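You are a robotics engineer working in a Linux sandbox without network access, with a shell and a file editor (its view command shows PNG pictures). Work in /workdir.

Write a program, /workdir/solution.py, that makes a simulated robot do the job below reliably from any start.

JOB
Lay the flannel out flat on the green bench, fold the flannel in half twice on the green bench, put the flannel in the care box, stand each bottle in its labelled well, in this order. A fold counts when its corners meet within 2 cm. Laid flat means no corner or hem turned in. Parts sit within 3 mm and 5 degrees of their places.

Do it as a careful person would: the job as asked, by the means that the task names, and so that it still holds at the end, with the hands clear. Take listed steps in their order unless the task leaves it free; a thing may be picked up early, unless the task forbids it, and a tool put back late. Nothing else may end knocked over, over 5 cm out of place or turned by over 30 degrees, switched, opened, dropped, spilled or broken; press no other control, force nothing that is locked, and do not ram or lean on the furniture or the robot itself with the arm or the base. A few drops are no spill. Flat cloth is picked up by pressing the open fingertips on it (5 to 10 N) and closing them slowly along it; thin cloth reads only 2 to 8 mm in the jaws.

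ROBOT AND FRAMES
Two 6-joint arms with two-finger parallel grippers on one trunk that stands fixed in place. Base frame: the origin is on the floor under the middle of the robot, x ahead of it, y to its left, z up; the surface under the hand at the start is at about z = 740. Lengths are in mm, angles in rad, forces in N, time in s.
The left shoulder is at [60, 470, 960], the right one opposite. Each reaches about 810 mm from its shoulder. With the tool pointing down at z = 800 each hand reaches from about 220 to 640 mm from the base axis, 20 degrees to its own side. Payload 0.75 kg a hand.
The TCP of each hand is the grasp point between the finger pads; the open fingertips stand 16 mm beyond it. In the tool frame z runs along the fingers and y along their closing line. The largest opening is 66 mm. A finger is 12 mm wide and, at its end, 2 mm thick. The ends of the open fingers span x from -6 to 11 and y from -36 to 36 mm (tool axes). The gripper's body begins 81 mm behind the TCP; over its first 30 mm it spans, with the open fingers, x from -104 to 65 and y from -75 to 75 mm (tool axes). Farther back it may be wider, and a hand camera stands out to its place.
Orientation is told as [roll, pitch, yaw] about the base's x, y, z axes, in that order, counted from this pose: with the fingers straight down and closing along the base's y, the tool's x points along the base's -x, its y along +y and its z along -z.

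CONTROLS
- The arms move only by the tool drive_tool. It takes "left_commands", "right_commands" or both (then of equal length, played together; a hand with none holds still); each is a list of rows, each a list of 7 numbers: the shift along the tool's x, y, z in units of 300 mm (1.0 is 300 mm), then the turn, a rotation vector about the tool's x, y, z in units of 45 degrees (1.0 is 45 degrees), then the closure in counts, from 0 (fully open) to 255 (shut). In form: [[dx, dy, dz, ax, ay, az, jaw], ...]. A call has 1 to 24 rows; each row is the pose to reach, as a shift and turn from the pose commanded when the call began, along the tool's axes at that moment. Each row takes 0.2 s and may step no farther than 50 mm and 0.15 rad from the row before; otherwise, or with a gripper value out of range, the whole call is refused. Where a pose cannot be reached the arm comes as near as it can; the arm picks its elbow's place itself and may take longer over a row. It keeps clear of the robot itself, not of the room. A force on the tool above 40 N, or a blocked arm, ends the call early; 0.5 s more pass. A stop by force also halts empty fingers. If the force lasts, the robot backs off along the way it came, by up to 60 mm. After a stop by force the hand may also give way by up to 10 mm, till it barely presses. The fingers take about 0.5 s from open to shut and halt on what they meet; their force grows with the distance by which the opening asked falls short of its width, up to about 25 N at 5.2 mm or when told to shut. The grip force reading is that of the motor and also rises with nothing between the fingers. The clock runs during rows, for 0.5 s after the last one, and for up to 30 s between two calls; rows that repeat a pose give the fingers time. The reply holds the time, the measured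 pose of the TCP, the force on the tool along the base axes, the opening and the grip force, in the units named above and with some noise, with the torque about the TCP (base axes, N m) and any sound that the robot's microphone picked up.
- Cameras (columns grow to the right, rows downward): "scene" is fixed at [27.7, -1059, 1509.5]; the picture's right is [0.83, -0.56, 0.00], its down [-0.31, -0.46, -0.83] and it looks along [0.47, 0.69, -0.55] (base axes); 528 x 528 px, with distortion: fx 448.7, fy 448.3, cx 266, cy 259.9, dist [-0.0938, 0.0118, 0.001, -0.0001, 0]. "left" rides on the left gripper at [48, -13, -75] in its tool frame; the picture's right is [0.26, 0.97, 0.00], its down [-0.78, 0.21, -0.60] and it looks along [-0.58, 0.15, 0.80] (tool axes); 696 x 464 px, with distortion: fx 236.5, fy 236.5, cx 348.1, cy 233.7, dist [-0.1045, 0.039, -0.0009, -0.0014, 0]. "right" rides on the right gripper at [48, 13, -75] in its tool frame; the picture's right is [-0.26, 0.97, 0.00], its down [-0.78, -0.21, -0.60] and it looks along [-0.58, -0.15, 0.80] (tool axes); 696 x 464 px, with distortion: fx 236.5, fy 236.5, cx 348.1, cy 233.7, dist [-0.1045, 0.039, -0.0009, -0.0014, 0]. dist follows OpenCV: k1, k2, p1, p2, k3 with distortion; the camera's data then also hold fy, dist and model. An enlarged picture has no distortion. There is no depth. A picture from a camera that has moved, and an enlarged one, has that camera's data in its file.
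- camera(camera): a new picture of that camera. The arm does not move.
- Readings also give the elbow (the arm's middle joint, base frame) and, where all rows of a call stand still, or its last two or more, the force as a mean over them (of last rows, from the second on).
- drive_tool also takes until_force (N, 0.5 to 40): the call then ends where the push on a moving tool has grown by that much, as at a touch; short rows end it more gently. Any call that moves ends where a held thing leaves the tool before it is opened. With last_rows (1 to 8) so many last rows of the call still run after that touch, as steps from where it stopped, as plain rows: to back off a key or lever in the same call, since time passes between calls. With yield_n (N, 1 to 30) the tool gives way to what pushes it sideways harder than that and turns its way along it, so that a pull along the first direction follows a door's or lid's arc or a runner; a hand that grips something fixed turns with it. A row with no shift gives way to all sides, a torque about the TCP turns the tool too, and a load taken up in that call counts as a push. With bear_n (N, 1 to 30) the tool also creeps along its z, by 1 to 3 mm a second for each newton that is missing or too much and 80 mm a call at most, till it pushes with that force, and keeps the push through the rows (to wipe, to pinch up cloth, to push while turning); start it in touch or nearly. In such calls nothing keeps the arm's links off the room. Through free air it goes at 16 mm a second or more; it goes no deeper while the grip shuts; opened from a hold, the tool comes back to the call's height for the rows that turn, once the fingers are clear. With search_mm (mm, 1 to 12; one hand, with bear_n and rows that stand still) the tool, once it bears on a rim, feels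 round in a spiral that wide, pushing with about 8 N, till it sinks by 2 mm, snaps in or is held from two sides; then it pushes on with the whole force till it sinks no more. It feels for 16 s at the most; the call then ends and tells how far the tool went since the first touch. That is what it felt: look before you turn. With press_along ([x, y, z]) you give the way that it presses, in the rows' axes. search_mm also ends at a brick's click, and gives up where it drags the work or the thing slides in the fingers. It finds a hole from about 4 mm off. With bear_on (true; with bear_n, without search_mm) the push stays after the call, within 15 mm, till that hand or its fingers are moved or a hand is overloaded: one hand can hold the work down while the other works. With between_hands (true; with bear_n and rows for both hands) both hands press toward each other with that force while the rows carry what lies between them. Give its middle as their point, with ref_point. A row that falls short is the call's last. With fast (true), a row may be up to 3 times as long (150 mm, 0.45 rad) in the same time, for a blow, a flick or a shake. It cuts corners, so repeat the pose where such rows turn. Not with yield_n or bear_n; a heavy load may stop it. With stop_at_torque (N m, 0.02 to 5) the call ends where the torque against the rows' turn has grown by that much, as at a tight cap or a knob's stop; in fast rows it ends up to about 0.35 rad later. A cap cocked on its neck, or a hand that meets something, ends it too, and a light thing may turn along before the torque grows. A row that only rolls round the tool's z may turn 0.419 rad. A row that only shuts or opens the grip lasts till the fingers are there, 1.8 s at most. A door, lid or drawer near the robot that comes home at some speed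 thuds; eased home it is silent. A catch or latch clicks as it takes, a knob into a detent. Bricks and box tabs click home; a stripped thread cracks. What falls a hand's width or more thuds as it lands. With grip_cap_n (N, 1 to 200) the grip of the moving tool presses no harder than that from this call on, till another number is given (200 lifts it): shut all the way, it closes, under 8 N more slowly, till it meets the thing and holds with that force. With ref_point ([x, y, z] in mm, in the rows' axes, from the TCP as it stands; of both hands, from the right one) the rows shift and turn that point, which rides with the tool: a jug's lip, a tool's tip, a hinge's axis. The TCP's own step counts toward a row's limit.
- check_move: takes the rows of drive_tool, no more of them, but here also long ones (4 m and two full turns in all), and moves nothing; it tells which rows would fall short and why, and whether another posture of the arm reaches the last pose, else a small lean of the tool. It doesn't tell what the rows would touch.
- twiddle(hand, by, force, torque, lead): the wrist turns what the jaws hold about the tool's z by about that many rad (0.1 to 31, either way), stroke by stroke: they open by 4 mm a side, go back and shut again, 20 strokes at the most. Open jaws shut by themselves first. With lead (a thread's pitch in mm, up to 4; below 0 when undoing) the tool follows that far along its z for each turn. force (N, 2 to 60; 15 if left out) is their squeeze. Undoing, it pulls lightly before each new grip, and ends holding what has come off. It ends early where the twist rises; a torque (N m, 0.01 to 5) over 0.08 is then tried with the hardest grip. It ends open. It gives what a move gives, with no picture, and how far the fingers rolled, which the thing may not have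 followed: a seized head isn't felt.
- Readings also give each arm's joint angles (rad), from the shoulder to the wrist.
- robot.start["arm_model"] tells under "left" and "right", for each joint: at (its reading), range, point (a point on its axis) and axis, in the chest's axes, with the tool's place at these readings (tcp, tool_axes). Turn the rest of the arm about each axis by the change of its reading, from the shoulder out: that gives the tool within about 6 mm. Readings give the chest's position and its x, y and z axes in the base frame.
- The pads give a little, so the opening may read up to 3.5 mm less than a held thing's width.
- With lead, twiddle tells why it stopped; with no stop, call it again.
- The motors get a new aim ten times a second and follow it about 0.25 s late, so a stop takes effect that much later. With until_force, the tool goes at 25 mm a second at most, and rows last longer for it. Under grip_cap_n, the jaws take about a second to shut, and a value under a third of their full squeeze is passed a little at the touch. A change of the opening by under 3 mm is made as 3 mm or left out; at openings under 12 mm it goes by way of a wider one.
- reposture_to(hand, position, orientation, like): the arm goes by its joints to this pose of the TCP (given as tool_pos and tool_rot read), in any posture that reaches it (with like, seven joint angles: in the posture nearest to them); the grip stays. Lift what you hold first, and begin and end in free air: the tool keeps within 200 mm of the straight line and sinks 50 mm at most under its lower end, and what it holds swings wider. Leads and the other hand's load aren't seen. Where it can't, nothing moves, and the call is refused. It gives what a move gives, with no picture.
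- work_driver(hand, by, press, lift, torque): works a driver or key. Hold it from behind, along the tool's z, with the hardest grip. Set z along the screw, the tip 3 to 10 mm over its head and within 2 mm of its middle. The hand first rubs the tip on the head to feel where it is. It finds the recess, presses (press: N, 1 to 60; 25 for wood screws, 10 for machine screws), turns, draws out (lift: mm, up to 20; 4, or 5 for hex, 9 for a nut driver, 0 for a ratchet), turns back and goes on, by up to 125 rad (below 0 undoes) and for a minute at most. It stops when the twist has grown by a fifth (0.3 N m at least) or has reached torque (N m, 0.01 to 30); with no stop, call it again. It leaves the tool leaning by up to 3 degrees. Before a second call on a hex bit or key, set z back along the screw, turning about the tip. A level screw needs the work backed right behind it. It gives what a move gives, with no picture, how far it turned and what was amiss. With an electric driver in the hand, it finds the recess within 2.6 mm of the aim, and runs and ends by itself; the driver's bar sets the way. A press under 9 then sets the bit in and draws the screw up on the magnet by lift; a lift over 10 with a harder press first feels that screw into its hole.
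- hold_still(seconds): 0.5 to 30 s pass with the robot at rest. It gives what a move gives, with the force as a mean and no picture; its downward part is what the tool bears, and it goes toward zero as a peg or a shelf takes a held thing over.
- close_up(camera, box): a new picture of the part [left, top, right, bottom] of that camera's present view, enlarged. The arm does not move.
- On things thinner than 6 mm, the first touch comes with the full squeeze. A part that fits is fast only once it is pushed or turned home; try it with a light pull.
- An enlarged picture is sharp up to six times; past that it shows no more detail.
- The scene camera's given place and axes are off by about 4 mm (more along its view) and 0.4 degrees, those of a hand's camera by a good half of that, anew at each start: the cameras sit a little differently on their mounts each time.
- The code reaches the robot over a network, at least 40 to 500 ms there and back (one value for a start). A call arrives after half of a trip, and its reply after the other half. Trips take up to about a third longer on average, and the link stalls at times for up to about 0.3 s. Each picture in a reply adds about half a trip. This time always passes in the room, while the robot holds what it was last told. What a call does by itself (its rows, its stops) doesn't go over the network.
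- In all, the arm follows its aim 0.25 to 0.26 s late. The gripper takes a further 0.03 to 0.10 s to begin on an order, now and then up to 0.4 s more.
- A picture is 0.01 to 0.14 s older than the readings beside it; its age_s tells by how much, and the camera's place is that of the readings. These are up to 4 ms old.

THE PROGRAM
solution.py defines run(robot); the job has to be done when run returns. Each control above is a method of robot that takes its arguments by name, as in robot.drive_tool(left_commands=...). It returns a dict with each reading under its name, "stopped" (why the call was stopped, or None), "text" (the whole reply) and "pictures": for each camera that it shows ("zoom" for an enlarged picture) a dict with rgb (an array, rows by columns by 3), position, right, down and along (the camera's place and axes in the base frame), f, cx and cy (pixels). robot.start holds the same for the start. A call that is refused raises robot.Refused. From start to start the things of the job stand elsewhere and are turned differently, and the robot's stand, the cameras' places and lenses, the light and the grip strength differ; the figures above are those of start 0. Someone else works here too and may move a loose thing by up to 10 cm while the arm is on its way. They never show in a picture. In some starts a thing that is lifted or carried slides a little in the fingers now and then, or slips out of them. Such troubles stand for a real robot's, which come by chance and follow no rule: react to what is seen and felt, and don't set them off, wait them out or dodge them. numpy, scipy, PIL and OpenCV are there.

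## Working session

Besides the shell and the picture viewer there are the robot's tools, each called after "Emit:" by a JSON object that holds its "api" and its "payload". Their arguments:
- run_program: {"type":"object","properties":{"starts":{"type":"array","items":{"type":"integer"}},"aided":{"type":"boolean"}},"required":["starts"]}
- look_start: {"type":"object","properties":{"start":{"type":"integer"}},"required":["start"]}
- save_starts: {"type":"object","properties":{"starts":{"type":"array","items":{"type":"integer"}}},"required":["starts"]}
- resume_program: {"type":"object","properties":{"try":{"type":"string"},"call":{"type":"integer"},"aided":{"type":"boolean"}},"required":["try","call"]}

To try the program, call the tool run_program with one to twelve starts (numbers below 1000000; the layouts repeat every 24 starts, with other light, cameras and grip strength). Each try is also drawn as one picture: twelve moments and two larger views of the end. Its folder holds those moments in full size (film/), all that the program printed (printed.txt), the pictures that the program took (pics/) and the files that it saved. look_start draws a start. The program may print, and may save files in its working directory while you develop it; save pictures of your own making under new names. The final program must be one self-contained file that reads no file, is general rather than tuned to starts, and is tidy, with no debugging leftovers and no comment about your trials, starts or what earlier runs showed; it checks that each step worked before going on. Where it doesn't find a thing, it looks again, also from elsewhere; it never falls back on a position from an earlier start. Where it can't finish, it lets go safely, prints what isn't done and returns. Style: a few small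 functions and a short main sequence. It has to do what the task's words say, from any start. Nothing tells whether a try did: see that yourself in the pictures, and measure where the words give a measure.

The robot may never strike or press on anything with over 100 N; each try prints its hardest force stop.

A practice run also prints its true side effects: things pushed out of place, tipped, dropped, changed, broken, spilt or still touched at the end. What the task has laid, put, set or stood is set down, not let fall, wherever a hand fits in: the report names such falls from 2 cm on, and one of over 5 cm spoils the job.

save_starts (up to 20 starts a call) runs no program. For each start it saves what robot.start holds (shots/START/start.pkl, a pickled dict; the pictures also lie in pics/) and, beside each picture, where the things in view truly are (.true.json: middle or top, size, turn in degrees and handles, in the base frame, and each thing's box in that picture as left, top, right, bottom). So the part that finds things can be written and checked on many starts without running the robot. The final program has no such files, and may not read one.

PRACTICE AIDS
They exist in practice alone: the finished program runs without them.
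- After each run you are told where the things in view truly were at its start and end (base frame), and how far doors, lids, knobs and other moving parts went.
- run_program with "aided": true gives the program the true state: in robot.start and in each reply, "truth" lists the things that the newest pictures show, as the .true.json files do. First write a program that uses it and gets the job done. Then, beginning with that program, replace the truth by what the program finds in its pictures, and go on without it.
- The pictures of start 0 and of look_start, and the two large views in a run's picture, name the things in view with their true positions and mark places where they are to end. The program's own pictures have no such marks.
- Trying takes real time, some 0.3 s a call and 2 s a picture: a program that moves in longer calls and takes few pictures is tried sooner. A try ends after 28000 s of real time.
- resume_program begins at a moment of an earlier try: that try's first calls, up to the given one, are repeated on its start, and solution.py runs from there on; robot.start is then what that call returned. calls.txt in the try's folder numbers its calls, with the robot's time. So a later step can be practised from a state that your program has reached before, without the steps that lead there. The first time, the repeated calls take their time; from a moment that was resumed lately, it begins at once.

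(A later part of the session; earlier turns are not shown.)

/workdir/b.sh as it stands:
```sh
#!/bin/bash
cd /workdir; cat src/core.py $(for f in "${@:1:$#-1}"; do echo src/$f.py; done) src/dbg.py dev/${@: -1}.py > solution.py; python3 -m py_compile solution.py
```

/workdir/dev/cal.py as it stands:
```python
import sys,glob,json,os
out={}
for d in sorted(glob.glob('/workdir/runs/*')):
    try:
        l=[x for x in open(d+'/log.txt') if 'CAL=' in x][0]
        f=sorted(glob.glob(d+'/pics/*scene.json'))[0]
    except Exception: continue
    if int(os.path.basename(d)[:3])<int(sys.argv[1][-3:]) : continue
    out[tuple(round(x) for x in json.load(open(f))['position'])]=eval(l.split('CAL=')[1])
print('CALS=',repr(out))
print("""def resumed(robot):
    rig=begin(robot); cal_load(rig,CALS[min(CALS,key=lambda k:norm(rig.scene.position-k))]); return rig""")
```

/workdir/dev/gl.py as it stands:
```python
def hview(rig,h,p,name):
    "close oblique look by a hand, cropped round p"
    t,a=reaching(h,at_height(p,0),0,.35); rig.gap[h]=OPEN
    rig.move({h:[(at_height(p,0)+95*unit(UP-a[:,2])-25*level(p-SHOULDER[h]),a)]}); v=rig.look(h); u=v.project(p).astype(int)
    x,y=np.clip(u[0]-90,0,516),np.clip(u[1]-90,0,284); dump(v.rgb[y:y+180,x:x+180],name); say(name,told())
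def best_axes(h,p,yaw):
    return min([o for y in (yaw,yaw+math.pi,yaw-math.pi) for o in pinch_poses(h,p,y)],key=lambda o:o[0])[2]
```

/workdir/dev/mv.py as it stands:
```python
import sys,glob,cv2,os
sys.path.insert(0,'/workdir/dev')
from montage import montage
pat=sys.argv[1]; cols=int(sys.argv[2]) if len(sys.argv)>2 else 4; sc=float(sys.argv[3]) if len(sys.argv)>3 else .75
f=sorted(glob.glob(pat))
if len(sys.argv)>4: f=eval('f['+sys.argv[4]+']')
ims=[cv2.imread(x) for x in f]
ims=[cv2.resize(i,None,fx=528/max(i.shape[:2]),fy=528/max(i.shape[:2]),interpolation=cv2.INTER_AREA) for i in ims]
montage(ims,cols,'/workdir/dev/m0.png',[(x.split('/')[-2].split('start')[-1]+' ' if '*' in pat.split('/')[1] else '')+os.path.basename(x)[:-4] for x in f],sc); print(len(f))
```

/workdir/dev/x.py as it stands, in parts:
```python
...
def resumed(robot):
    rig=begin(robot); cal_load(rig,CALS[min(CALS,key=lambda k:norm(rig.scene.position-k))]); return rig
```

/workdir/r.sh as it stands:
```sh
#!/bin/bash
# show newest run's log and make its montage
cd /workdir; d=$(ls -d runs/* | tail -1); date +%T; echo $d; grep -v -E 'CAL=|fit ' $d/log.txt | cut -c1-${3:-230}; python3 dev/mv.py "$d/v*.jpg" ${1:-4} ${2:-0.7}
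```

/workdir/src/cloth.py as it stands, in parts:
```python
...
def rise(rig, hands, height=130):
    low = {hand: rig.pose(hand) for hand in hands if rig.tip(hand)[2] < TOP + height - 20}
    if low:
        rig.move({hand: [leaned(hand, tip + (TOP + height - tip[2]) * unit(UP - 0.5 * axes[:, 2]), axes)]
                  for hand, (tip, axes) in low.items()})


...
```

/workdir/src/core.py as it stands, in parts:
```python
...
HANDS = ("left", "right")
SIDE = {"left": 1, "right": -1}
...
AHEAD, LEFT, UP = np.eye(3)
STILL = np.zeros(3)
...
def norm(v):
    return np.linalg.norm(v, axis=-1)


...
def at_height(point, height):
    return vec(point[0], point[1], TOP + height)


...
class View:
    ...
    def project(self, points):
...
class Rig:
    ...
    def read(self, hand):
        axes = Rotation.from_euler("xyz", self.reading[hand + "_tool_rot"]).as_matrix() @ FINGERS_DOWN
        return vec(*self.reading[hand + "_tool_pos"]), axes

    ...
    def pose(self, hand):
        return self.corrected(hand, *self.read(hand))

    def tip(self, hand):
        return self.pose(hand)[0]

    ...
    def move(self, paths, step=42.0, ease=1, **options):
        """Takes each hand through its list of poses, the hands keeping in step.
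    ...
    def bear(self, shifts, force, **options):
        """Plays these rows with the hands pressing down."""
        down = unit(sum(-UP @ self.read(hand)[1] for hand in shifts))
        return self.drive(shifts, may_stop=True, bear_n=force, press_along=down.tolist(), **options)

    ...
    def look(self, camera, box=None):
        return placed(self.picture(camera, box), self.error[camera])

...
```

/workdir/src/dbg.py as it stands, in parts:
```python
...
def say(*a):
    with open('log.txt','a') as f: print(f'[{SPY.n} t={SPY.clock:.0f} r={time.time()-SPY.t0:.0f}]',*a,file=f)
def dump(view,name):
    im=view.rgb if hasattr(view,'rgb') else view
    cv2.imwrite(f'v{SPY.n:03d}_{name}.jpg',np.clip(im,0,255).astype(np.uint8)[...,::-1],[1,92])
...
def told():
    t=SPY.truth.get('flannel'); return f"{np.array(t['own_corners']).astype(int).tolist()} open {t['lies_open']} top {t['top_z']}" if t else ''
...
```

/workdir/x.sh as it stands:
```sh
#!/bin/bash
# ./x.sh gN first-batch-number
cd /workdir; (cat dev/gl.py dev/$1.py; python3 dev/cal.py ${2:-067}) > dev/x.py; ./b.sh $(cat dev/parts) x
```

View /workdir/dev/m0.png

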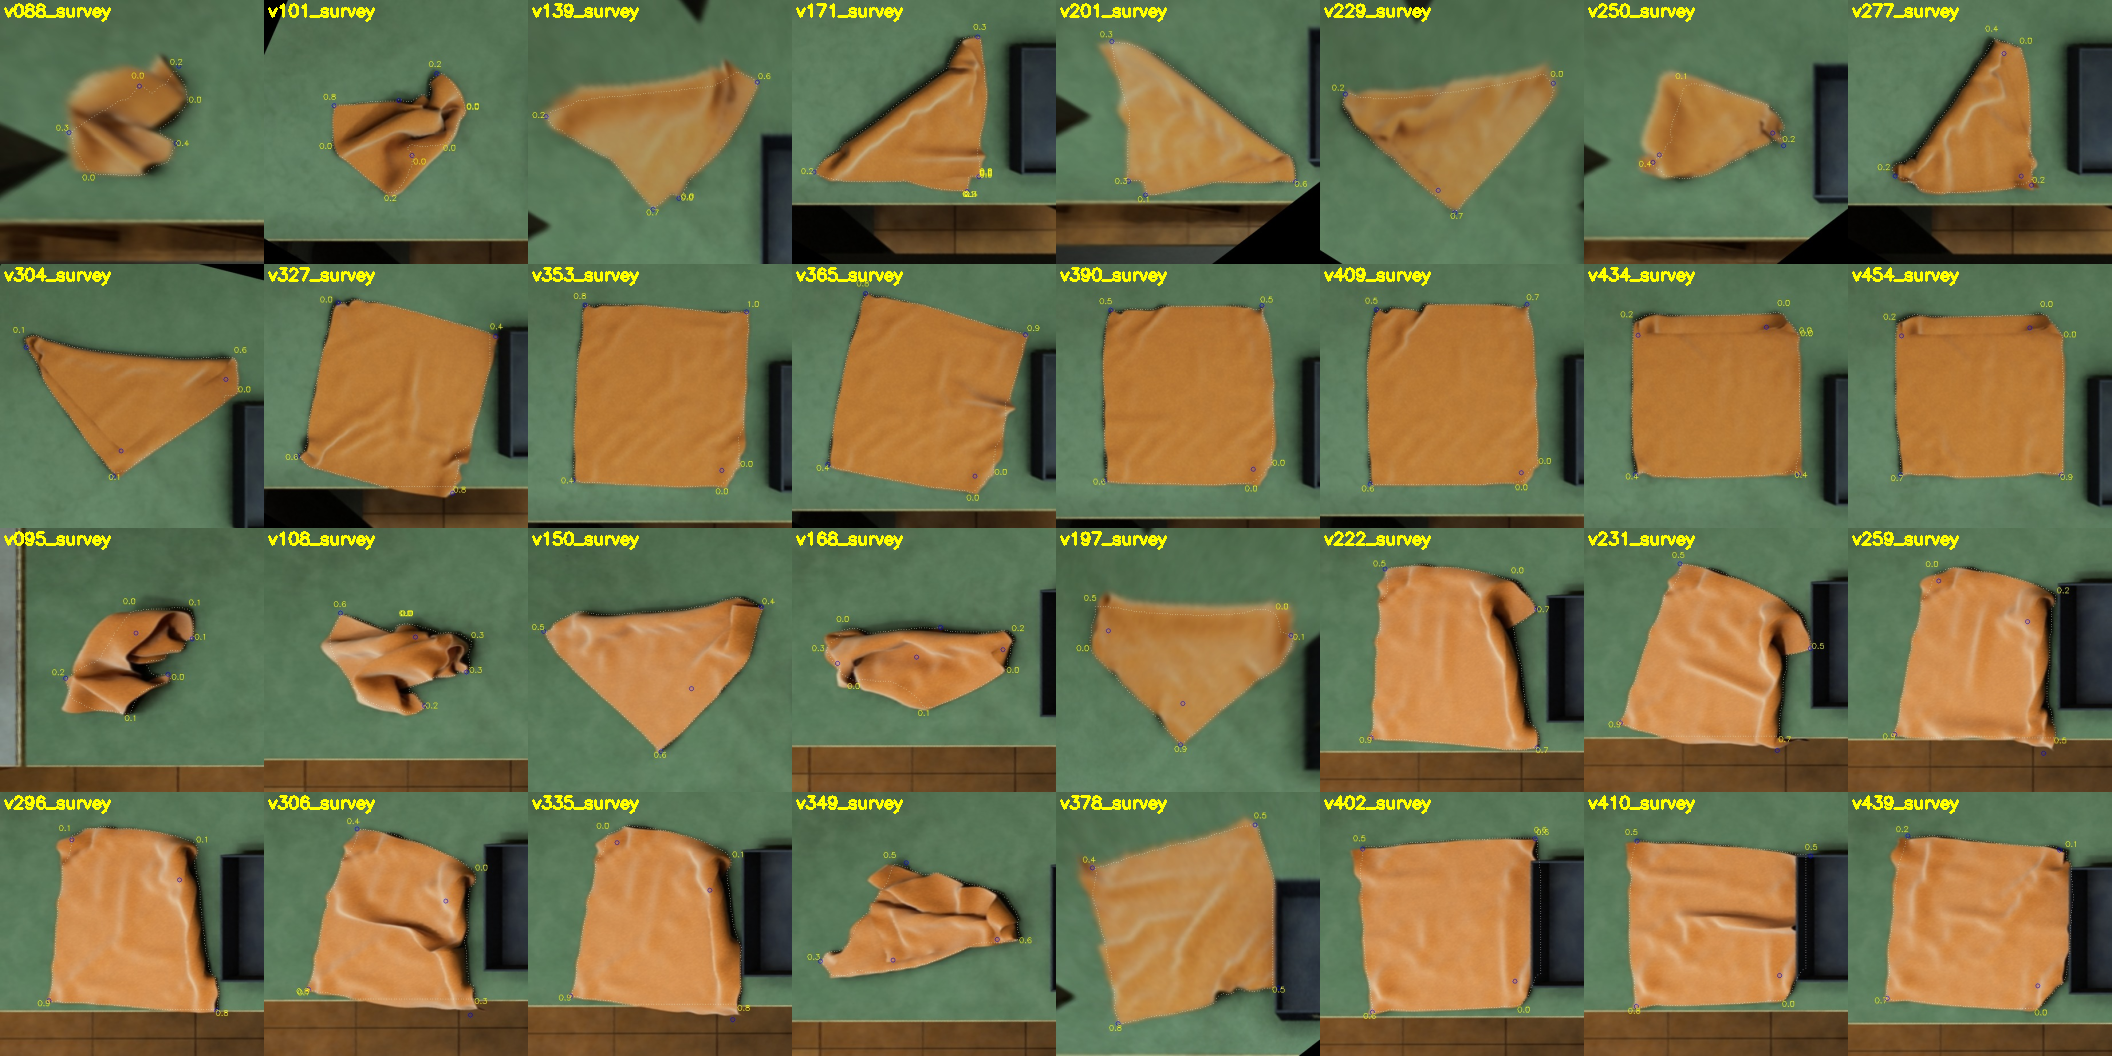

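```bash
cd /workdir && python3 - <<'EOF'
import glob,cv2,numpy as np,sys
sys.path.insert(0,'dev')
rows=[]
for name in ('taken','boxed','neat'):
    ims=[]
    for s,k in ((72,0),(73,0),(73,1),(77,0),(78,0),(82,0),(83,0)):
        fs=sorted(glob.glob(f'runs/101_start{s}/v*_{name}.jpg'))
        f=fs[2*k+1] if name=='neat' else fs[k]
        im=cv2.imread(f); h,w=im.shape[:2]; m=min(h,w); im=cv2.resize(im[(h-m)//2:(h+m)//2,(w-m)//2:(w+m)//2],(300,300)); cv2.putText(im,f'{s} {name}',(4,14),0,.5,(0,255,255),1); ims.append(im)
    rows.append(np.hstack(ims))
cv2.imwrite('dev/m0.png',np.vstack(rows))
EOF
grep -h -E '\] (turned|taken|boxed)' runs/101_start{72,73,77,82,83}/log.txt | sed -E 's/ t=[0-9]+ r=[0-9]+//; s/open.*top [0-9.]+//' | cut -c1-140
```

```text
[219] turned [[343, 219, 742], [354, 220, 742], [358, 223, 741], [345, 209, 744]]  [5, 10, 11, 14, 16, 19]
[246] taken [[329, 177, 743], [339, 180, 742], [342, 182, 741], [331, 169, 745]]  [4, 8, 10, 14, 14, 17]
[251] boxed [[272, -386, 748], [281, -384, 747], [283, -384, 745], [275, -397, 749]]  [3, 9, 11, 12, 14, 16]
[218] turned [[336, 228, 745], [332, 233, 742], [337, 231, 741], [333, 224, 746]]  [5, 5, 5, 7, 9, 10]
[241] taken [[328, 199, 744], [328, 206, 743], [333, 205, 741], [326, 195, 746]]  [5, 5, 7, 8, 12, 13]
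[246] boxed [[281, -276, 748], [283, -267, 746], [286, -265, 745], [283, -286, 750]]  [4, 9, 10, 12, 19, 22]
[486] turned [[338, 223, 746], [351, 223, 741], [335, 211, 751], [336, 213, 743]]  [8, 11, 13, 14, 18, 22]
[513] taken [[337, 194, 746], [350, 195, 741], [333, 182, 750], [335, 184, 743]]  [8, 11, 13, 14, 19, 23]
[518] boxed [[287, -264, 750], [299, -262, 745], [278, -280, 752], [283, -274, 746]]  [10, 11, 13, 18, 20, 29]
[292] turned [[340, 212, 744], [346, 215, 741], [346, 202, 750], [348, 205, 746]]  [5, 7, 11, 11, 13, 16]
[319] taken [[342, 189, 745], [346, 192, 741], [345, 179, 750], [347, 183, 746]]  [6, 6, 8, 10, 12, 16]
[324] boxed [[360, -196, 750], [362, -194, 748], [353, -212, 754], [356, -208, 751]]  [3, 6, 13, 16, 18, 21]
[296] turned [[358, 216, 753], [353, 215, 753], [350, 218, 742], [362, 207, 755]]  [5, 10, 12, 12, 14, 21]
[319] taken [[355, 192, 753], [350, 190, 753], [347, 193, 742], [356, 182, 751]]  [5, 10, 10, 12, 14, 17]
[324] boxed [[388, -272, 758], [380, -270, 756], [377, -270, 745], [393, -283, 756]]  [8, 11, 12, 17, 18, 23]
[224] turned [[346, 216, 745], [350, 220, 741], [346, 208, 752], [349, 214, 747]]  [4, 7, 8, 9, 11, 17]
[251] taken [[359, 195, 745], [363, 198, 741], [355, 187, 749], [359, 192, 746]]  [3, 6, 7, 9, 10, 16]
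[256] boxed [[376, -196, 749], [379, -194, 747], [361, -210, 753], [370, -199, 749]]  [4, 7, 10, 15, 21, 25]
```

View /workdir/dev/m0.png

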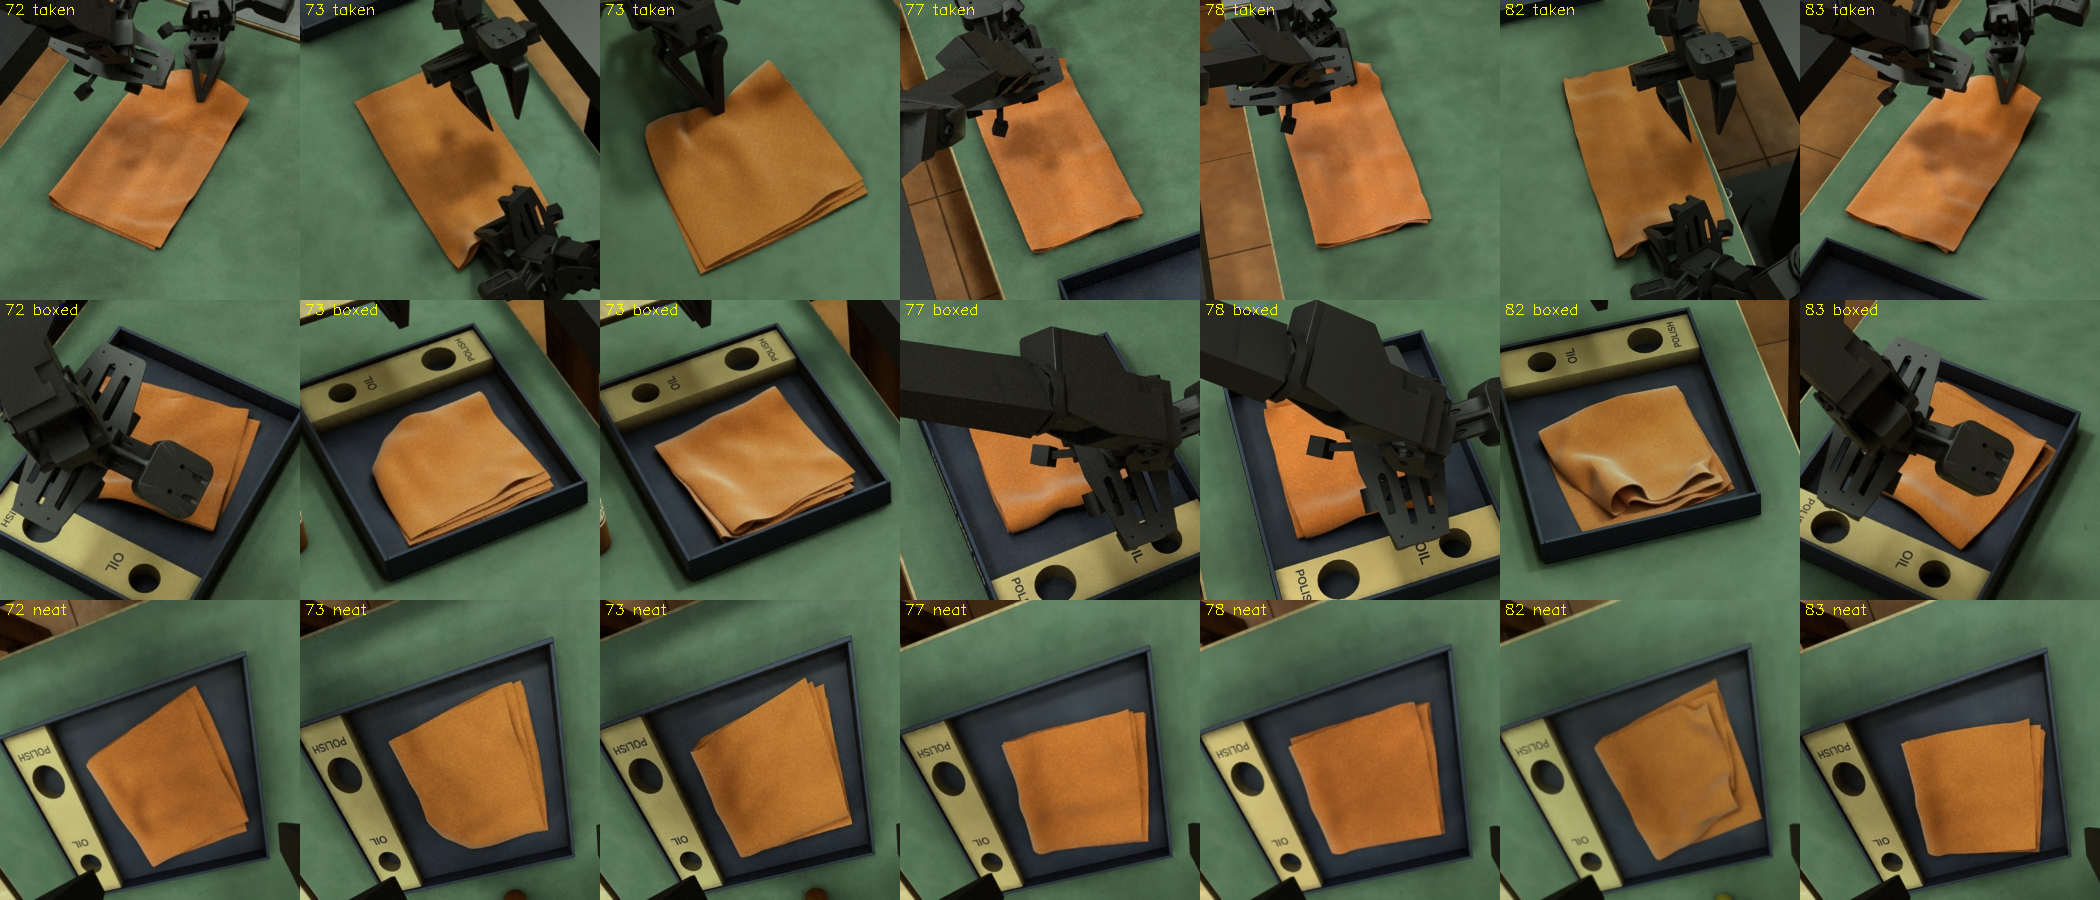

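```bash
cd /workdir && grep -l "def iron\|iron(" dev/*.py | tr '\n' ' '; grep -h "iron(rig" dev/g*.py dev/w*.py | sort | uniq -c | cut -c1-170; python3 - <<'EOF'
import glob,re,ast,numpy as np
# held-hem and trailing-hem true shortfall right after each plain lay that ends nearly flat
for b in ('082','087','094','101'):
  for d in sorted(glob.glob(f'runs/{b}_*')):
    L=open(d+'/log.txt').read().split('\n'); last=None; out=[]
    for l in L:
        if re.search(r'\] lay$',l): last='L'
        elif re.search(r'\] (lay flip|mend|drawn|trail|put_down)',l): last=None
        m=re.search(r'survey area (\d+) .* (\[\[.*\]\]) open ([\d.]+)',l)
        if m and last and float(m[3])>.9:
            c=np.array(ast.literal_eval(m[2]))[:,:2]; e=c-c.mean(0); q=c[np.argsort(np.arctan2(e[:,1],e[:,0]))]
            s=np.linalg.norm(np.roll(q,-1,0)-q,axis=1); nom=min(([292,313]*2,[313,292]*2),key=lambda n:np.abs(s-n).sum()+3*np.maximum(s-n,0).sum()); sh=(nom-s).round().astype(int)
            far=q[1:3,0].mean()>612
            out.append(('F' if far else 'N')+f"{sh[1] if far else sh[3]}/{sh[3] if far else sh[1]}/{max(sh[0],sh[2])}")
        if m: last=None
    if out: print(d[5:],*out)
EOF
```

```text
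dev/cloth_v2.py 082_start28 N29/6/17 N1/19/16 N2/17/16 N5/20/15 N3/17/15 N2/14/16
082_start29 N5/-3/9 N2/-3/4
082_start30 N2/4/31 N3/4/6
082_start31 N10/1/17
082_start33 N10/0/4 N7/2/14 N2/0/12
082_start34 F4/6/13 F5/1/7 F4/6/1
082_start35 N-1/6/14
082_start36 N40/47/15 N0/21/34 N0/-2/11
082_start37 F18/2/20
082_start40 F2/0/14
082_start41 N-2/1/5
082_start42 F2/-4/6
087_start30 N37/16/13 N3/15/14
087_start31 F19/5/40 N5/8/15 N2/4/4
087_start33 F2/0/2
087_start35 N14/12/59 F7/1/9
087_start36 N-4/16/16 N18/3/5
087_start37 N-2/61/6 N-2/51/18 N-1/60/3 N-2/53/16 N1/48/16 N-1/41/16
087_start38 N22/1/21 N15/5/10 N11/3/15 N26/4/26 F7/3/15 N50/15/31
087_start39 N-1/25/15
087_start40 F18/18/33
087_start43 N4/11/47 N5/-3/25 N1/-2/2 F8/1/17 N2/1/-2 F36/1/6 N-1/9/7
087_start45 N20/43/3 N0/24/19 N44/0/26
094_start49 N42/3/11 N69/15/40 F14/32/22 F39/34/36 N4/28/29 N4/15/17
094_start51 N-3/12/19 N44/10/41 F18/25/39 N46/28/15 N26/7/41 F9/9/36
094_start55 N2/-4/5
094_start56 N45/0/30 F55/0/20 N0/0/2 N2/53/36
094_start58 F-4/39/23 F36/12/13 F10/-2/7
094_start62 N0/44/39 N39/38/40 N7/49/22 N4/14/20 N2/5/15 N1/3/3 N3/3/6 F26/3/9
094_start63 N4/1/10 F6/9/48
094_start65 N12/0/8
094_start66 F29/7/34 F84/1/17 F54/0/5 F84/2/22
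094_start68 N21/17/17 F33/17/13 N19/20/19 N20/18/12 N22/21/16 N0/4/33 F10/-2/29 N1/6/14
094_start70 N9/4/12
101_start57 F19/26/16 N58/11/41 F47/49/52
101_start72 F5/2/3 N11/23/30
101_start73 N-4/-3/6 F8/16/15 N27/4/19
101_start74 N27/-1/24 F8/14/25 F11/22/27 F2/14/21 N38/2/21 F14/8/13
101_start75 N20/-2/26 F17/6/15 F22/6/29 F31/0/11 N4/16/4 N1/30/17 N14/4/8
101_start76 N-1/3/7 N12/3/4 F9/1/3
101_start77 N9/1/12 F7/5/5
101_start78 N4/4/5
101_start79 N34/32/15 F10/31/33 F28/31/27
101_start80 N3/-3/7
101_start82 F2/8/18 F4/4/8 F6/11/7
101_start83 N2/3/6
```

```bash
cd /workdir && cat > dev/hc.py <<'EOF'
import glob,re,ast,sys,numpy as np
rows=[]
for b in sys.argv[1:]:
  for d in sorted(glob.glob(f'runs/{b}_*')):
    L=open(d+'/log.txt').read().split('\n'); last=None; P={}; prev=None
    for l in L:
        m=re.search(r"pinch True (\d+) \[\('(.)', \[(.*?), (.*?)\], ([\d.]+), 'd', (\d+)\)\]$",l)
        if m: P[m[2]]=(int(m[1]),float(m[5]),int(m[6]),float(m[3]),float(m[4]))
        m=re.search(r'\] pair (\[.*\])',l)
        if m: pair=ast.literal_eval(m[1])
        m=re.search(r'stretched to (\d+)',l)
        if m: span=int(m[1])
        if re.search(r'\] lay$',l): last='L'
        elif re.search(r'\] (lay flip|mend|drawn|trail|put_down)',l): last=None
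        m=re.search(r'^\[(\d+).*survey area (\d+) .*miss \[(.*?)\] .* (\[\[.*\]\]) open ([\d.]+)',l)
        if not m: continue
        c=np.array(ast.literal_eval(m[4])); miss=[float(x) for x in m[3].split()]
        if last and float(m[5])>.88:
            e=c-c.mean(0); order=np.argsort(np.arctan2(e[:,1],e[:,0]))
            for h,t in zip('lr',pair):
                k=int(t[-1][1]); pos=list(order).index(k)
                rows.append((d[5:]+'/'+m[1],h,'nffn'[pos],*P[h][:3],t[1],t[3],span,miss[pos],c[k][2]-741,prev))
        last=None; prev=float(m[5])
import collections
def st(name,f):
    g=collections.defaultdict(list)
    for r in rows: g[f(r)].append(r[9])
    print(name,'  '.join(f"{k}: {np.mean(np.array(v)>11.5):.2f}({len(v)})" for k,v in sorted(g.items())))
st('hand',lambda r:r[1]+r[2]); st('gap',lambda r:r[3]); st('opening',lambda r:min(round(r[4]),5)); st('d',lambda r:min(r[5]//5*5,40)); st('true',lambda r:r[6]); st('tilt',lambda r:round(r[7]*5)/5); st('from',lambda r:r[11]>.85); st('span',lambda r:r[8]//15*15)
rows=[r for r in rows if r[6]=='true' and r[4]<3]
print('true, single'); st('hand',lambda r:r[1]+r[2]); st('d',lambda r:min(r[5]//4*4,36)); st('tilt',lambda r:round(r[7]*5)/5); st('from',lambda r:r[11]>.85); st('span',lambda r:r[8]//15*15)
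print([(r[0],r[1]+r[2],r[5],r[9],r[10]) for r in rows if r[9]>11.5])
EOF
python3 dev/hc.py 087 094 101
```

```text
Traceback (most recent call last):
  File "/workdir/dev/hc.py", line 8, in <module>
    if m: P[m[2]]=(int(m[1]),float(m[5]),int(m[6]),float(m[3]),float(m[4]))
                                                               ~~~~~^^^^^^
ValueError: could not convert string to float: "130.0], 2.2, 'd', 129), ('r', [443.0, -134.0"
```

```bash
cd /workdir && sed -i 's/\\\[(\.\*?), (\.\*?)\\\]/\\[([-\\d.]+), ([-\\d.]+)\\]/' dev/hc.py && python3 dev/hc.py 087 094 101
```

```text
hand lf: 0.22(41)  ln: 0.20(82)  rf: 0.27(41)  rn: 0.21(82)
gap 38: 0.23(234)  52: 0.00(12)
opening 2: 0.20(179)  3: 0.27(26)  4: 0.27(33)  5: 0.25(8)
d 0: 0.14(35)  5: 0.24(67)  10: 0.22(64)  15: 0.17(46)  20: 0.21(19)  25: 0.27(11)  30: 1.00(1)  35: 1.00(1)  40: 0.50(2)
true no: 0.62(16)  true: 0.19(230)
tilt 0.0: 0.19(127)  0.2: 0.23(31)  0.4: 0.25(75)  0.6: 0.10(10)  0.8: 0.67(3)
from False: 0.28(94)  True: 0.18(152)
span 165: 0.00(2)  180: 0.25(4)  195: 0.25(12)  210: 0.25(56)  225: 0.20(82)  240: 0.26(58)  255: 0.12(32)
true, single
hand lf: 0.15(33)  ln: 0.17(64)  rf: 0.25(28)  rn: 0.15(61)
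d 0: 0.16(19)  4: 0.08(38)  8: 0.25(51)  12: 0.14(37)  16: 0.15(20)  20: 0.22(9)  24: 0.22(9)  28: 0.33(3)
tilt 0.0: 0.15(98)  0.2: 0.14(22)  0.4: 0.21(56)  0.6: 0.00(7)  0.8: 0.67(3)
from False: 0.21(66)  True: 0.15(120)
span 165: 0.00(2)  180: 0.00(2)  195: 0.12(8)  210: 0.22(45)  225: 0.19(67)  240: 0.18(39)  255: 0.04(23)
[('087_start36/312', 'rn', 18, 18.0, np.int64(7)), ('087_start37/221', 'ln', 10, 12.0, np.int64(0)), ('087_start38/409', 'ln', 1, 13.0, np.int64(8)), ('087_start43/276', 'ln', 2, 23.0, np.int64(1)), ('087_start43/311', 'rf', 21, 18.0, np.int64(0)), ('087_start45/268', 'ln', 7, 19.0, np.int64(0)), ('094_start49/331', 'rn', 25, 20.0, np.int64(3)), ('094_start51/167', 'ln', 11, 17.0, np.int64(0)), ('094_start51/274', 'ln', 8, 18.0, np.int64(0)), ('094_start51/274', 'rn', 18, 13.0, np.int64(5)), ('094_start56/218', 'lf', 19, 31.0, np.int64(0)), ('094_start56/470', 'ln', 3, 12.0, np.int64(6)), ('094_start58/134', 'rn', 9, 22.0, np.int64(1)), ('094_start58/160', 'lf', 8, 18.0, np.int64(0)), ('094_start62/230', 'ln', 5, 20.0, np.int64(0)), ('094_start62/279', 'rf', 27, 29.0, np.int64(26)), ('094_start62/377', 'rn', 13, 13.0, np.int64(0)), ('101_start57/402', 'rn', 31, 27.0, np.int64(0)), ('101_start57/439', 'rf', 20, 14.0, np.int64(3)), ('101_start73/391', 'rn', 5, 23.0, np.int64(0)), ('101_start74/143', 'rn', 15, 12.0, np.int64(21)), ('101_start75/128', 'ln', 11, 20.0, np.int64(0)), ('101_start75/226', 'rf', 10, 16.0, np.int64(0)), ('101_start75/311', 'lf', 9, 14.0, np.int64(0)), ('101_start75/311', 'rf', 8, 15.0, np.int64(4)), ('101_start75/379', 'lf', 8, 15.0, np.int64(0)), ('101_start75/379', 'rf', 12, 15.0, np.int64(0)), ('101_start75/457', 'rn', 11, 15.0, np.int64(0)), ('101_start79/327', 'ln', 14, 13.0, np.int64(6)), ('101_start79/390', 'lf', 11, 14.0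, np.int64(6)), ('101_start79/390', 'rf', 14, 16.0, np.int64(4)), ('101_start82/145', 'ln', 10, 13.0, np.int64(0))]
```

```bash
cd /workdir && sed -n '/^\[102/,/^\[128/p' runs/101_start75/log.txt | cut -c1-150; sed -n '113,126p' runs/101_start75/calls.txt | cut -c1-100 | tr '\n' ';'; sed -n '/^\[361/,/^\[391/p' runs/101_start73/log.txt | cut -c1-150
```

```text
[102 t=130 r=190] survey area 51712 short [ -8. -64. 289.  19.] miss [ 13.  21. 187.  19.] bulk [0.0, 0.07, 0.0, 0.01] [[485, -26, 741], [632, -166, 7
[102 t=130 r=190] pair [([602.0, 216.0], 'true', 'end', 0.25, 'c3'), ([392.0, 14.0], 'true', 'end', 0.3, 'c2')]
[107 t=140 r=203] pinch True 38 [('l', [590.0, 195.0], 2.0, 'd', 11)]
[115 t=153 r=229] pinch True 38 [('r', [421.0, 30.0], 2.2, 'd', 15)]
[115 t=153 r=229] lay
[116 t=157 r=240] stretch from 190
[120 t=161 r=248] stretched to 235 [2.0, 2.2] [13.6, -11.2, 3.8] [14.5, 12.1, 4.4]
[128 t=178 r=286] survey area 91012 short [-0.  1. 20. 24.] miss [ 4.  5.  5. 20.] bulk [0.03, 0.0, 0.01, 0.06] [[594, 135, 741], [579, -159, 741], [2
113 146.8 s drive_tool;114 147.5 s drive_tool;115 153.1 s drive_tool;116 157.2 s drive_tool;117 158.2 s drive_tool;118 159.0 s drive_tool;119 159.7 s drive_tool;120 160.7 s drive_tool;121 163.8 s drive_tool;122 168.9 s drive_tool;123 174.3 s drive_tool;124 175.7 s drive_tool;125 178.0 s drive_tool;126 178.1 s camera;[361 t=661 r=1257] survey area 88605 short [16.  5.  5. 11.] miss [5. 2. 2. 6.] bulk [0.03, 0.01, 0.01, 0.01] [[633, -145, 752], [354, -153, 741], [33
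[361 t=661 r=1257] pair [([343.0, 142.0], 'true', 'end', 0.0, 'c2'), ([361.0, -160.0], 'true', 'end', 0.0, 'c1')]
[366 t=674 r=1274] pinch False 38 [('l', [351.0, 122.0], 0.0, 'd', 9)]
[373 t=688 r=1297] pinch True 52 [('l', [352.0, 107.0], 2.6, 'd', 9)]
[378 t=699 r=1330] pinch True 38 [('r', [360.0, -134.0], 1.8, 'd', 5)]
[378 t=699 r=1330] lay
[379 t=704 r=1342] stretch from 183
[383 t=708 r=1353] stretched to 229 [2.5, 1.6] [12.3, -11.4, 3.7] [12.7, 11.2, 3.4]
[391 t=726 r=1397] survey area 89228 short [18.  4. -1. 28.] miss [23.  3.  2.  8.] bulk [0.03, 0.01, 0.01, 0.0] [[564, -155, 749], [294, -112, 741], 
```

```bash
cd /workdir && cat >> dev/gl.py <<'EOF'
def tips(rig,name,hands=HANDS):
    ims=[]
    for h in hands:
        u=rig.look(h).project(rig.tip(h)) if h not in TIPPX else TIPPX[h]; TIPPX[h]=u
        v=rig.look(h,[u[0]-120,u[1]-80,u[0]+120,u[1]+80]); ims.append(cv2.resize(v.rgb,(480,320))[::-1,::-1])
    dump(np.vstack(ims),name); say(name,told(),[rig.tip(h) for h in hands])
TIPPX={}
EOF
cat > dev/g53.py <<'EOF'
def run(robot):
    rig=resumed(robot); tips(rig,'air')
    rig.bear({h:[(STILL,STILL,0.0)]*10 for h in HANDS},4); tips(rig,'press')
    for a,b in ((4,20),(24,40),(44,60)):
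        rig.bear({h:[(0.6*SIDE[h]*LEFT*(g-a+4)/2,STILL,g) for g in np.linspace(a,b,5)] for h in HANDS},4); tips(rig,'open')
    rise(rig,HANDS); tips(rig,'up')
EOF
./x.sh g53 101
```

```text
(no output)
```

Emit:
{"api": "resume_program", "payload": {"try": "101_start75", "call": 122, "aided": true}}

```text
start 75: the program ran to its end; ended at 179 s after 20 calls; force stops 0; side effects: none; picture: runs/102_start75/film.png
truly, at the start (base frame, mm): flannel middle [356.0, 153.0, 766.0], its own corners [[402.0, 135.0, 741.0], [339.0, 62.0, 741.0], [317.0, 112.0, 747.0], [369.0, 300.0, 752.0]], 24% lying open; green bench top [498.0, -180.0, 740.0], turned -90.0 degrees; care box top [368.0, -444.0, 744.0], turned -90.0 degrees; polish bottle middle [718.0, -466.0, 791.0], turned -119.0 degrees; oil bottle middle [625.0, -499.0, 785.0], turned -33.0 degrees; saddle middle [408.0, -980.0, 747.0], turned -95.0 degrees; saddle middle [458.0, -980.0, 747.0], turned -91.0 degrees; care box middle [368.0, -470.0, 756.0], turned -90.0 degrees
truly, at the end (base frame, mm): flannel middle [428.0, -6.0, 742.0], its own corners [[589.0, 130.0, 741.0], [575.0, -161.0, 741.0], [262.0, -139.0, 746.0], [310.0, 130.0, 741.0]], 96% lying open; green bench top [498.0, -180.0, 740.0], turned -90.0 degrees; care box top [368.0, -444.0, 744.0], turned -90.0 degrees; polish bottle middle [718.0, -466.0, 791.0], turned -119.0 degrees; oil bottle middle [625.0, -499.0, 785.0], turned -33.0 degrees; blue plug middle [416.0, 490.0, 747.0], turned -90.0 degrees; care box middle [368.0, -470.0, 756.0], turned -90.0 degrees; blue lead middle [299.0, 550.0, 743.0]
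```

```bash
cd /workdir && ./r.sh 6 1.0 200
```

```text
01:54:36
runs/102_start75
[5 t=169 r=4] air [[598, 137, 741], [583, -157, 742], [294, -130, 773], [307, 122, 748]] open 0.92 top 775.0 [array([303.8, 114.2, 763. ]), array([ 303.6, -112.1,  763.8])]
[8 t=172 r=10] press [[598, 137, 741], [583, -157, 742], [293, -131, 755], [310, 127, 741]] open 0.92 top 756.0 [array([303.3, 114.8, 744.4]), array([ 303.5, -112.3,  746. ])]
[11 t=174 r=15] open [[596, 138, 741], [583, -157, 742], [277, -131, 747], [323, 122, 742]] open 0.93 top 768.0 [array([303.5, 117.1, 741.3]), array([ 303.8, -114.3,  742.2])]
[14 t=176 r=19] open [[596, 138, 741], [583, -157, 741], [272, -132, 743], [323, 118, 742]] open 0.94 top 766.0 [array([303.5, 122. , 740.9]), array([ 305.8, -119.1,  742.4])]
[17 t=178 r=24] open [[592, 134, 741], [579, -160, 741], [263, -134, 744], [322, 112, 741]] open 0.93 top 766.0 [array([303.3, 125.4, 741. ]), array([ 307.2, -124.7,  742.6])]
[20 t=179 r=27] up [[589, 130, 741], [575, -161, 741], [262, -139, 746], [310, 130, 741]] open 0.96 top 758.0 [array([298. , 136.2, 853.9]), array([ 299.2, -135.7,  853.5])]
6
```

View /workdir/dev/m0.png

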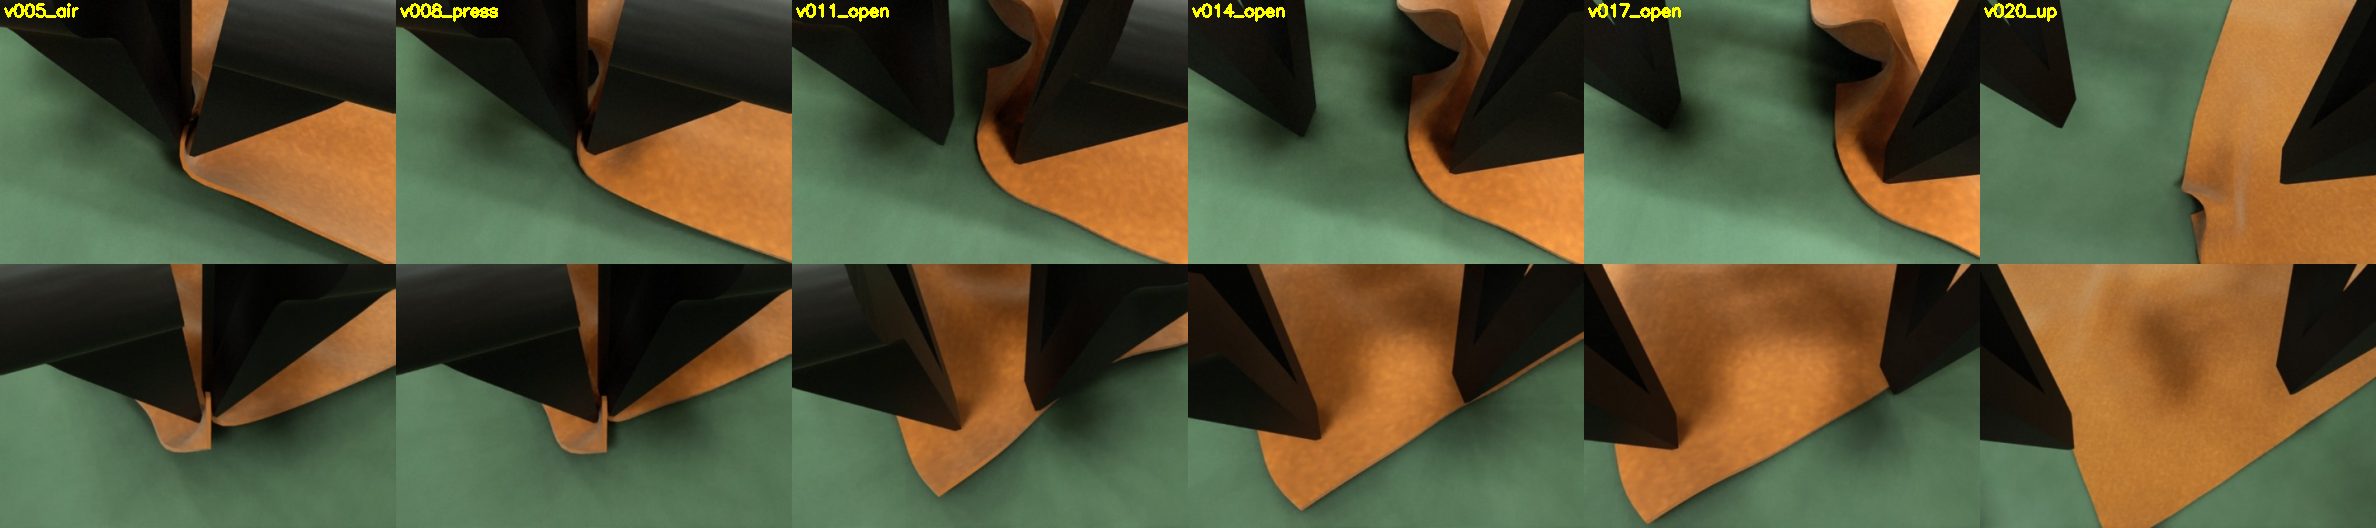

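```bash
cd /workdir && cat > dev/g53.py <<'EOF'
def run(robot):
    rig=resumed(robot)
    P={h:rig.pose(h) for h in HANDS}; back={h:16*AHEAD-SIDE[h]*14*LEFT for h in HANDS}
    rig.move({h:[(at_height(P[h][0]+back[h],6),P[h][1])] for h in HANDS},6,may_stop=True); tips(rig,'low')
    rig.bear({h:[(STILL,STILL,0.0)]*6 for h in HANDS},4); tips(rig,'press')
    rig.bear({h:[(-back[h]*f,STILL,0.0) for f in np.linspace(.1,1,8)] for h in HANDS},4); tips(rig,'drag')
    for a,b in ((4,28),(32,60)):
        rig.bear({h:[(0.6*SIDE[h]*LEFT*(g-a+4)/2,STILL,g) for g in np.linspace(a,b,7)] for h in HANDS},4); tips(rig,'open')
    rise(rig,HANDS); tips(rig,'up')
EOF
./x.sh g53 101
```

```text
(no output)
```

Emit:
{"api": "resume_program", "payload": {"try": "101_start75", "call": 122, "aided": true}}

```text
start 75: the program ran to its end; ended at 182 s after 21 calls; force stops 0; side effects: none; picture: runs/103_start75/film.png
truly, at the start (base frame, mm): flannel middle [356.0, 153.0, 766.0], its own corners [[402.0, 135.0, 741.0], [339.0, 62.0, 741.0], [317.0, 112.0, 747.0], [369.0, 300.0, 752.0]], 24% lying open; green bench top [498.0, -180.0, 740.0], turned -90.0 degrees; care box top [368.0, -444.0, 744.0], turned -90.0 degrees; polish bottle middle [718.0, -466.0, 791.0], turned -119.0 degrees; oil bottle middle [625.0, -499.0, 785.0], turned -33.0 degrees; saddle middle [408.0, -980.0, 747.0], turned -95.0 degrees; saddle middle [458.0, -980.0, 747.0], turned -91.0 degrees; care box middle [368.0, -470.0, 756.0], turned -90.0 degrees
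truly, at the end (base frame, mm): flannel middle [431.0, -1.0, 741.0], its own corners [[596.0, 131.0, 741.0], [577.0, -160.0, 741.0], [263.0, -132.0, 746.0], [290.0, 157.0, 741.0]], 99% lying open; green bench top [498.0, -180.0, 740.0], turned -90.0 degrees; care box top [368.0, -444.0, 744.0], turned -90.0 degrees; polish bottle middle [718.0, -466.0, 791.0], turned -119.0 degrees; oil bottle middle [625.0, -499.0, 785.0], turned -33.0 degrees; blue plug middle [416.0, 490.0, 747.0], turned -90.0 degrees; care box middle [368.0, -470.0, 756.0], turned -90.0 degrees; blue lead middle [299.0, 550.0, 743.0]
```

```bash
cd /workdir && ./r.sh 6 0.8 200
```

```text
01:56:02
runs/103_start75
[6 t=171 r=8] low [[598, 137, 741], [583, -157, 742], [306, -117, 755], [320, 114, 741]] open 0.91 top 755.0 [array([314.7, 101.1, 745.2]), array([315. , -99.6, 745.7])]
[9 t=173 r=13] press [[598, 137, 741], [583, -157, 742], [306, -117, 755], [320, 114, 741]] open 0.9 top 755.0 [array([315.4, 100.3, 745.2]), array([315.4, -99.1, 745.5])]
[12 t=176 r=19] drag [[598, 137, 741], [583, -157, 742], [300, -124, 752], [316, 121, 741]] open 0.91 top 755.0 [array([308.8, 109.3, 744.9]), array([ 309.7, -106.8,  743. ])]
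[15 t=178 r=25] open [[598, 137, 741], [583, -157, 741], [280, -133, 741], [306, 140, 740]] open 0.95 top 757.0 [array([303.7, 114.2, 741.4]), array([ 306.4, -114.8,  742.3])]
[18 t=180 r=31] open [[598, 133, 741], [579, -159, 741], [266, -135, 741], [304, 164, 740]] open 0.98 top 754.0 [array([302.2, 122.8, 741.8]), array([ 307.9, -123.4,  742.6])]
[21 t=182 r=35] up [[596, 131, 741], [577, -160, 741], [263, -132, 746], [290, 157, 741]] open 0.99 top 750.0 [array([299.2, 137. , 853.7]), array([ 300.7, -133.9,  852. ])]
6
```

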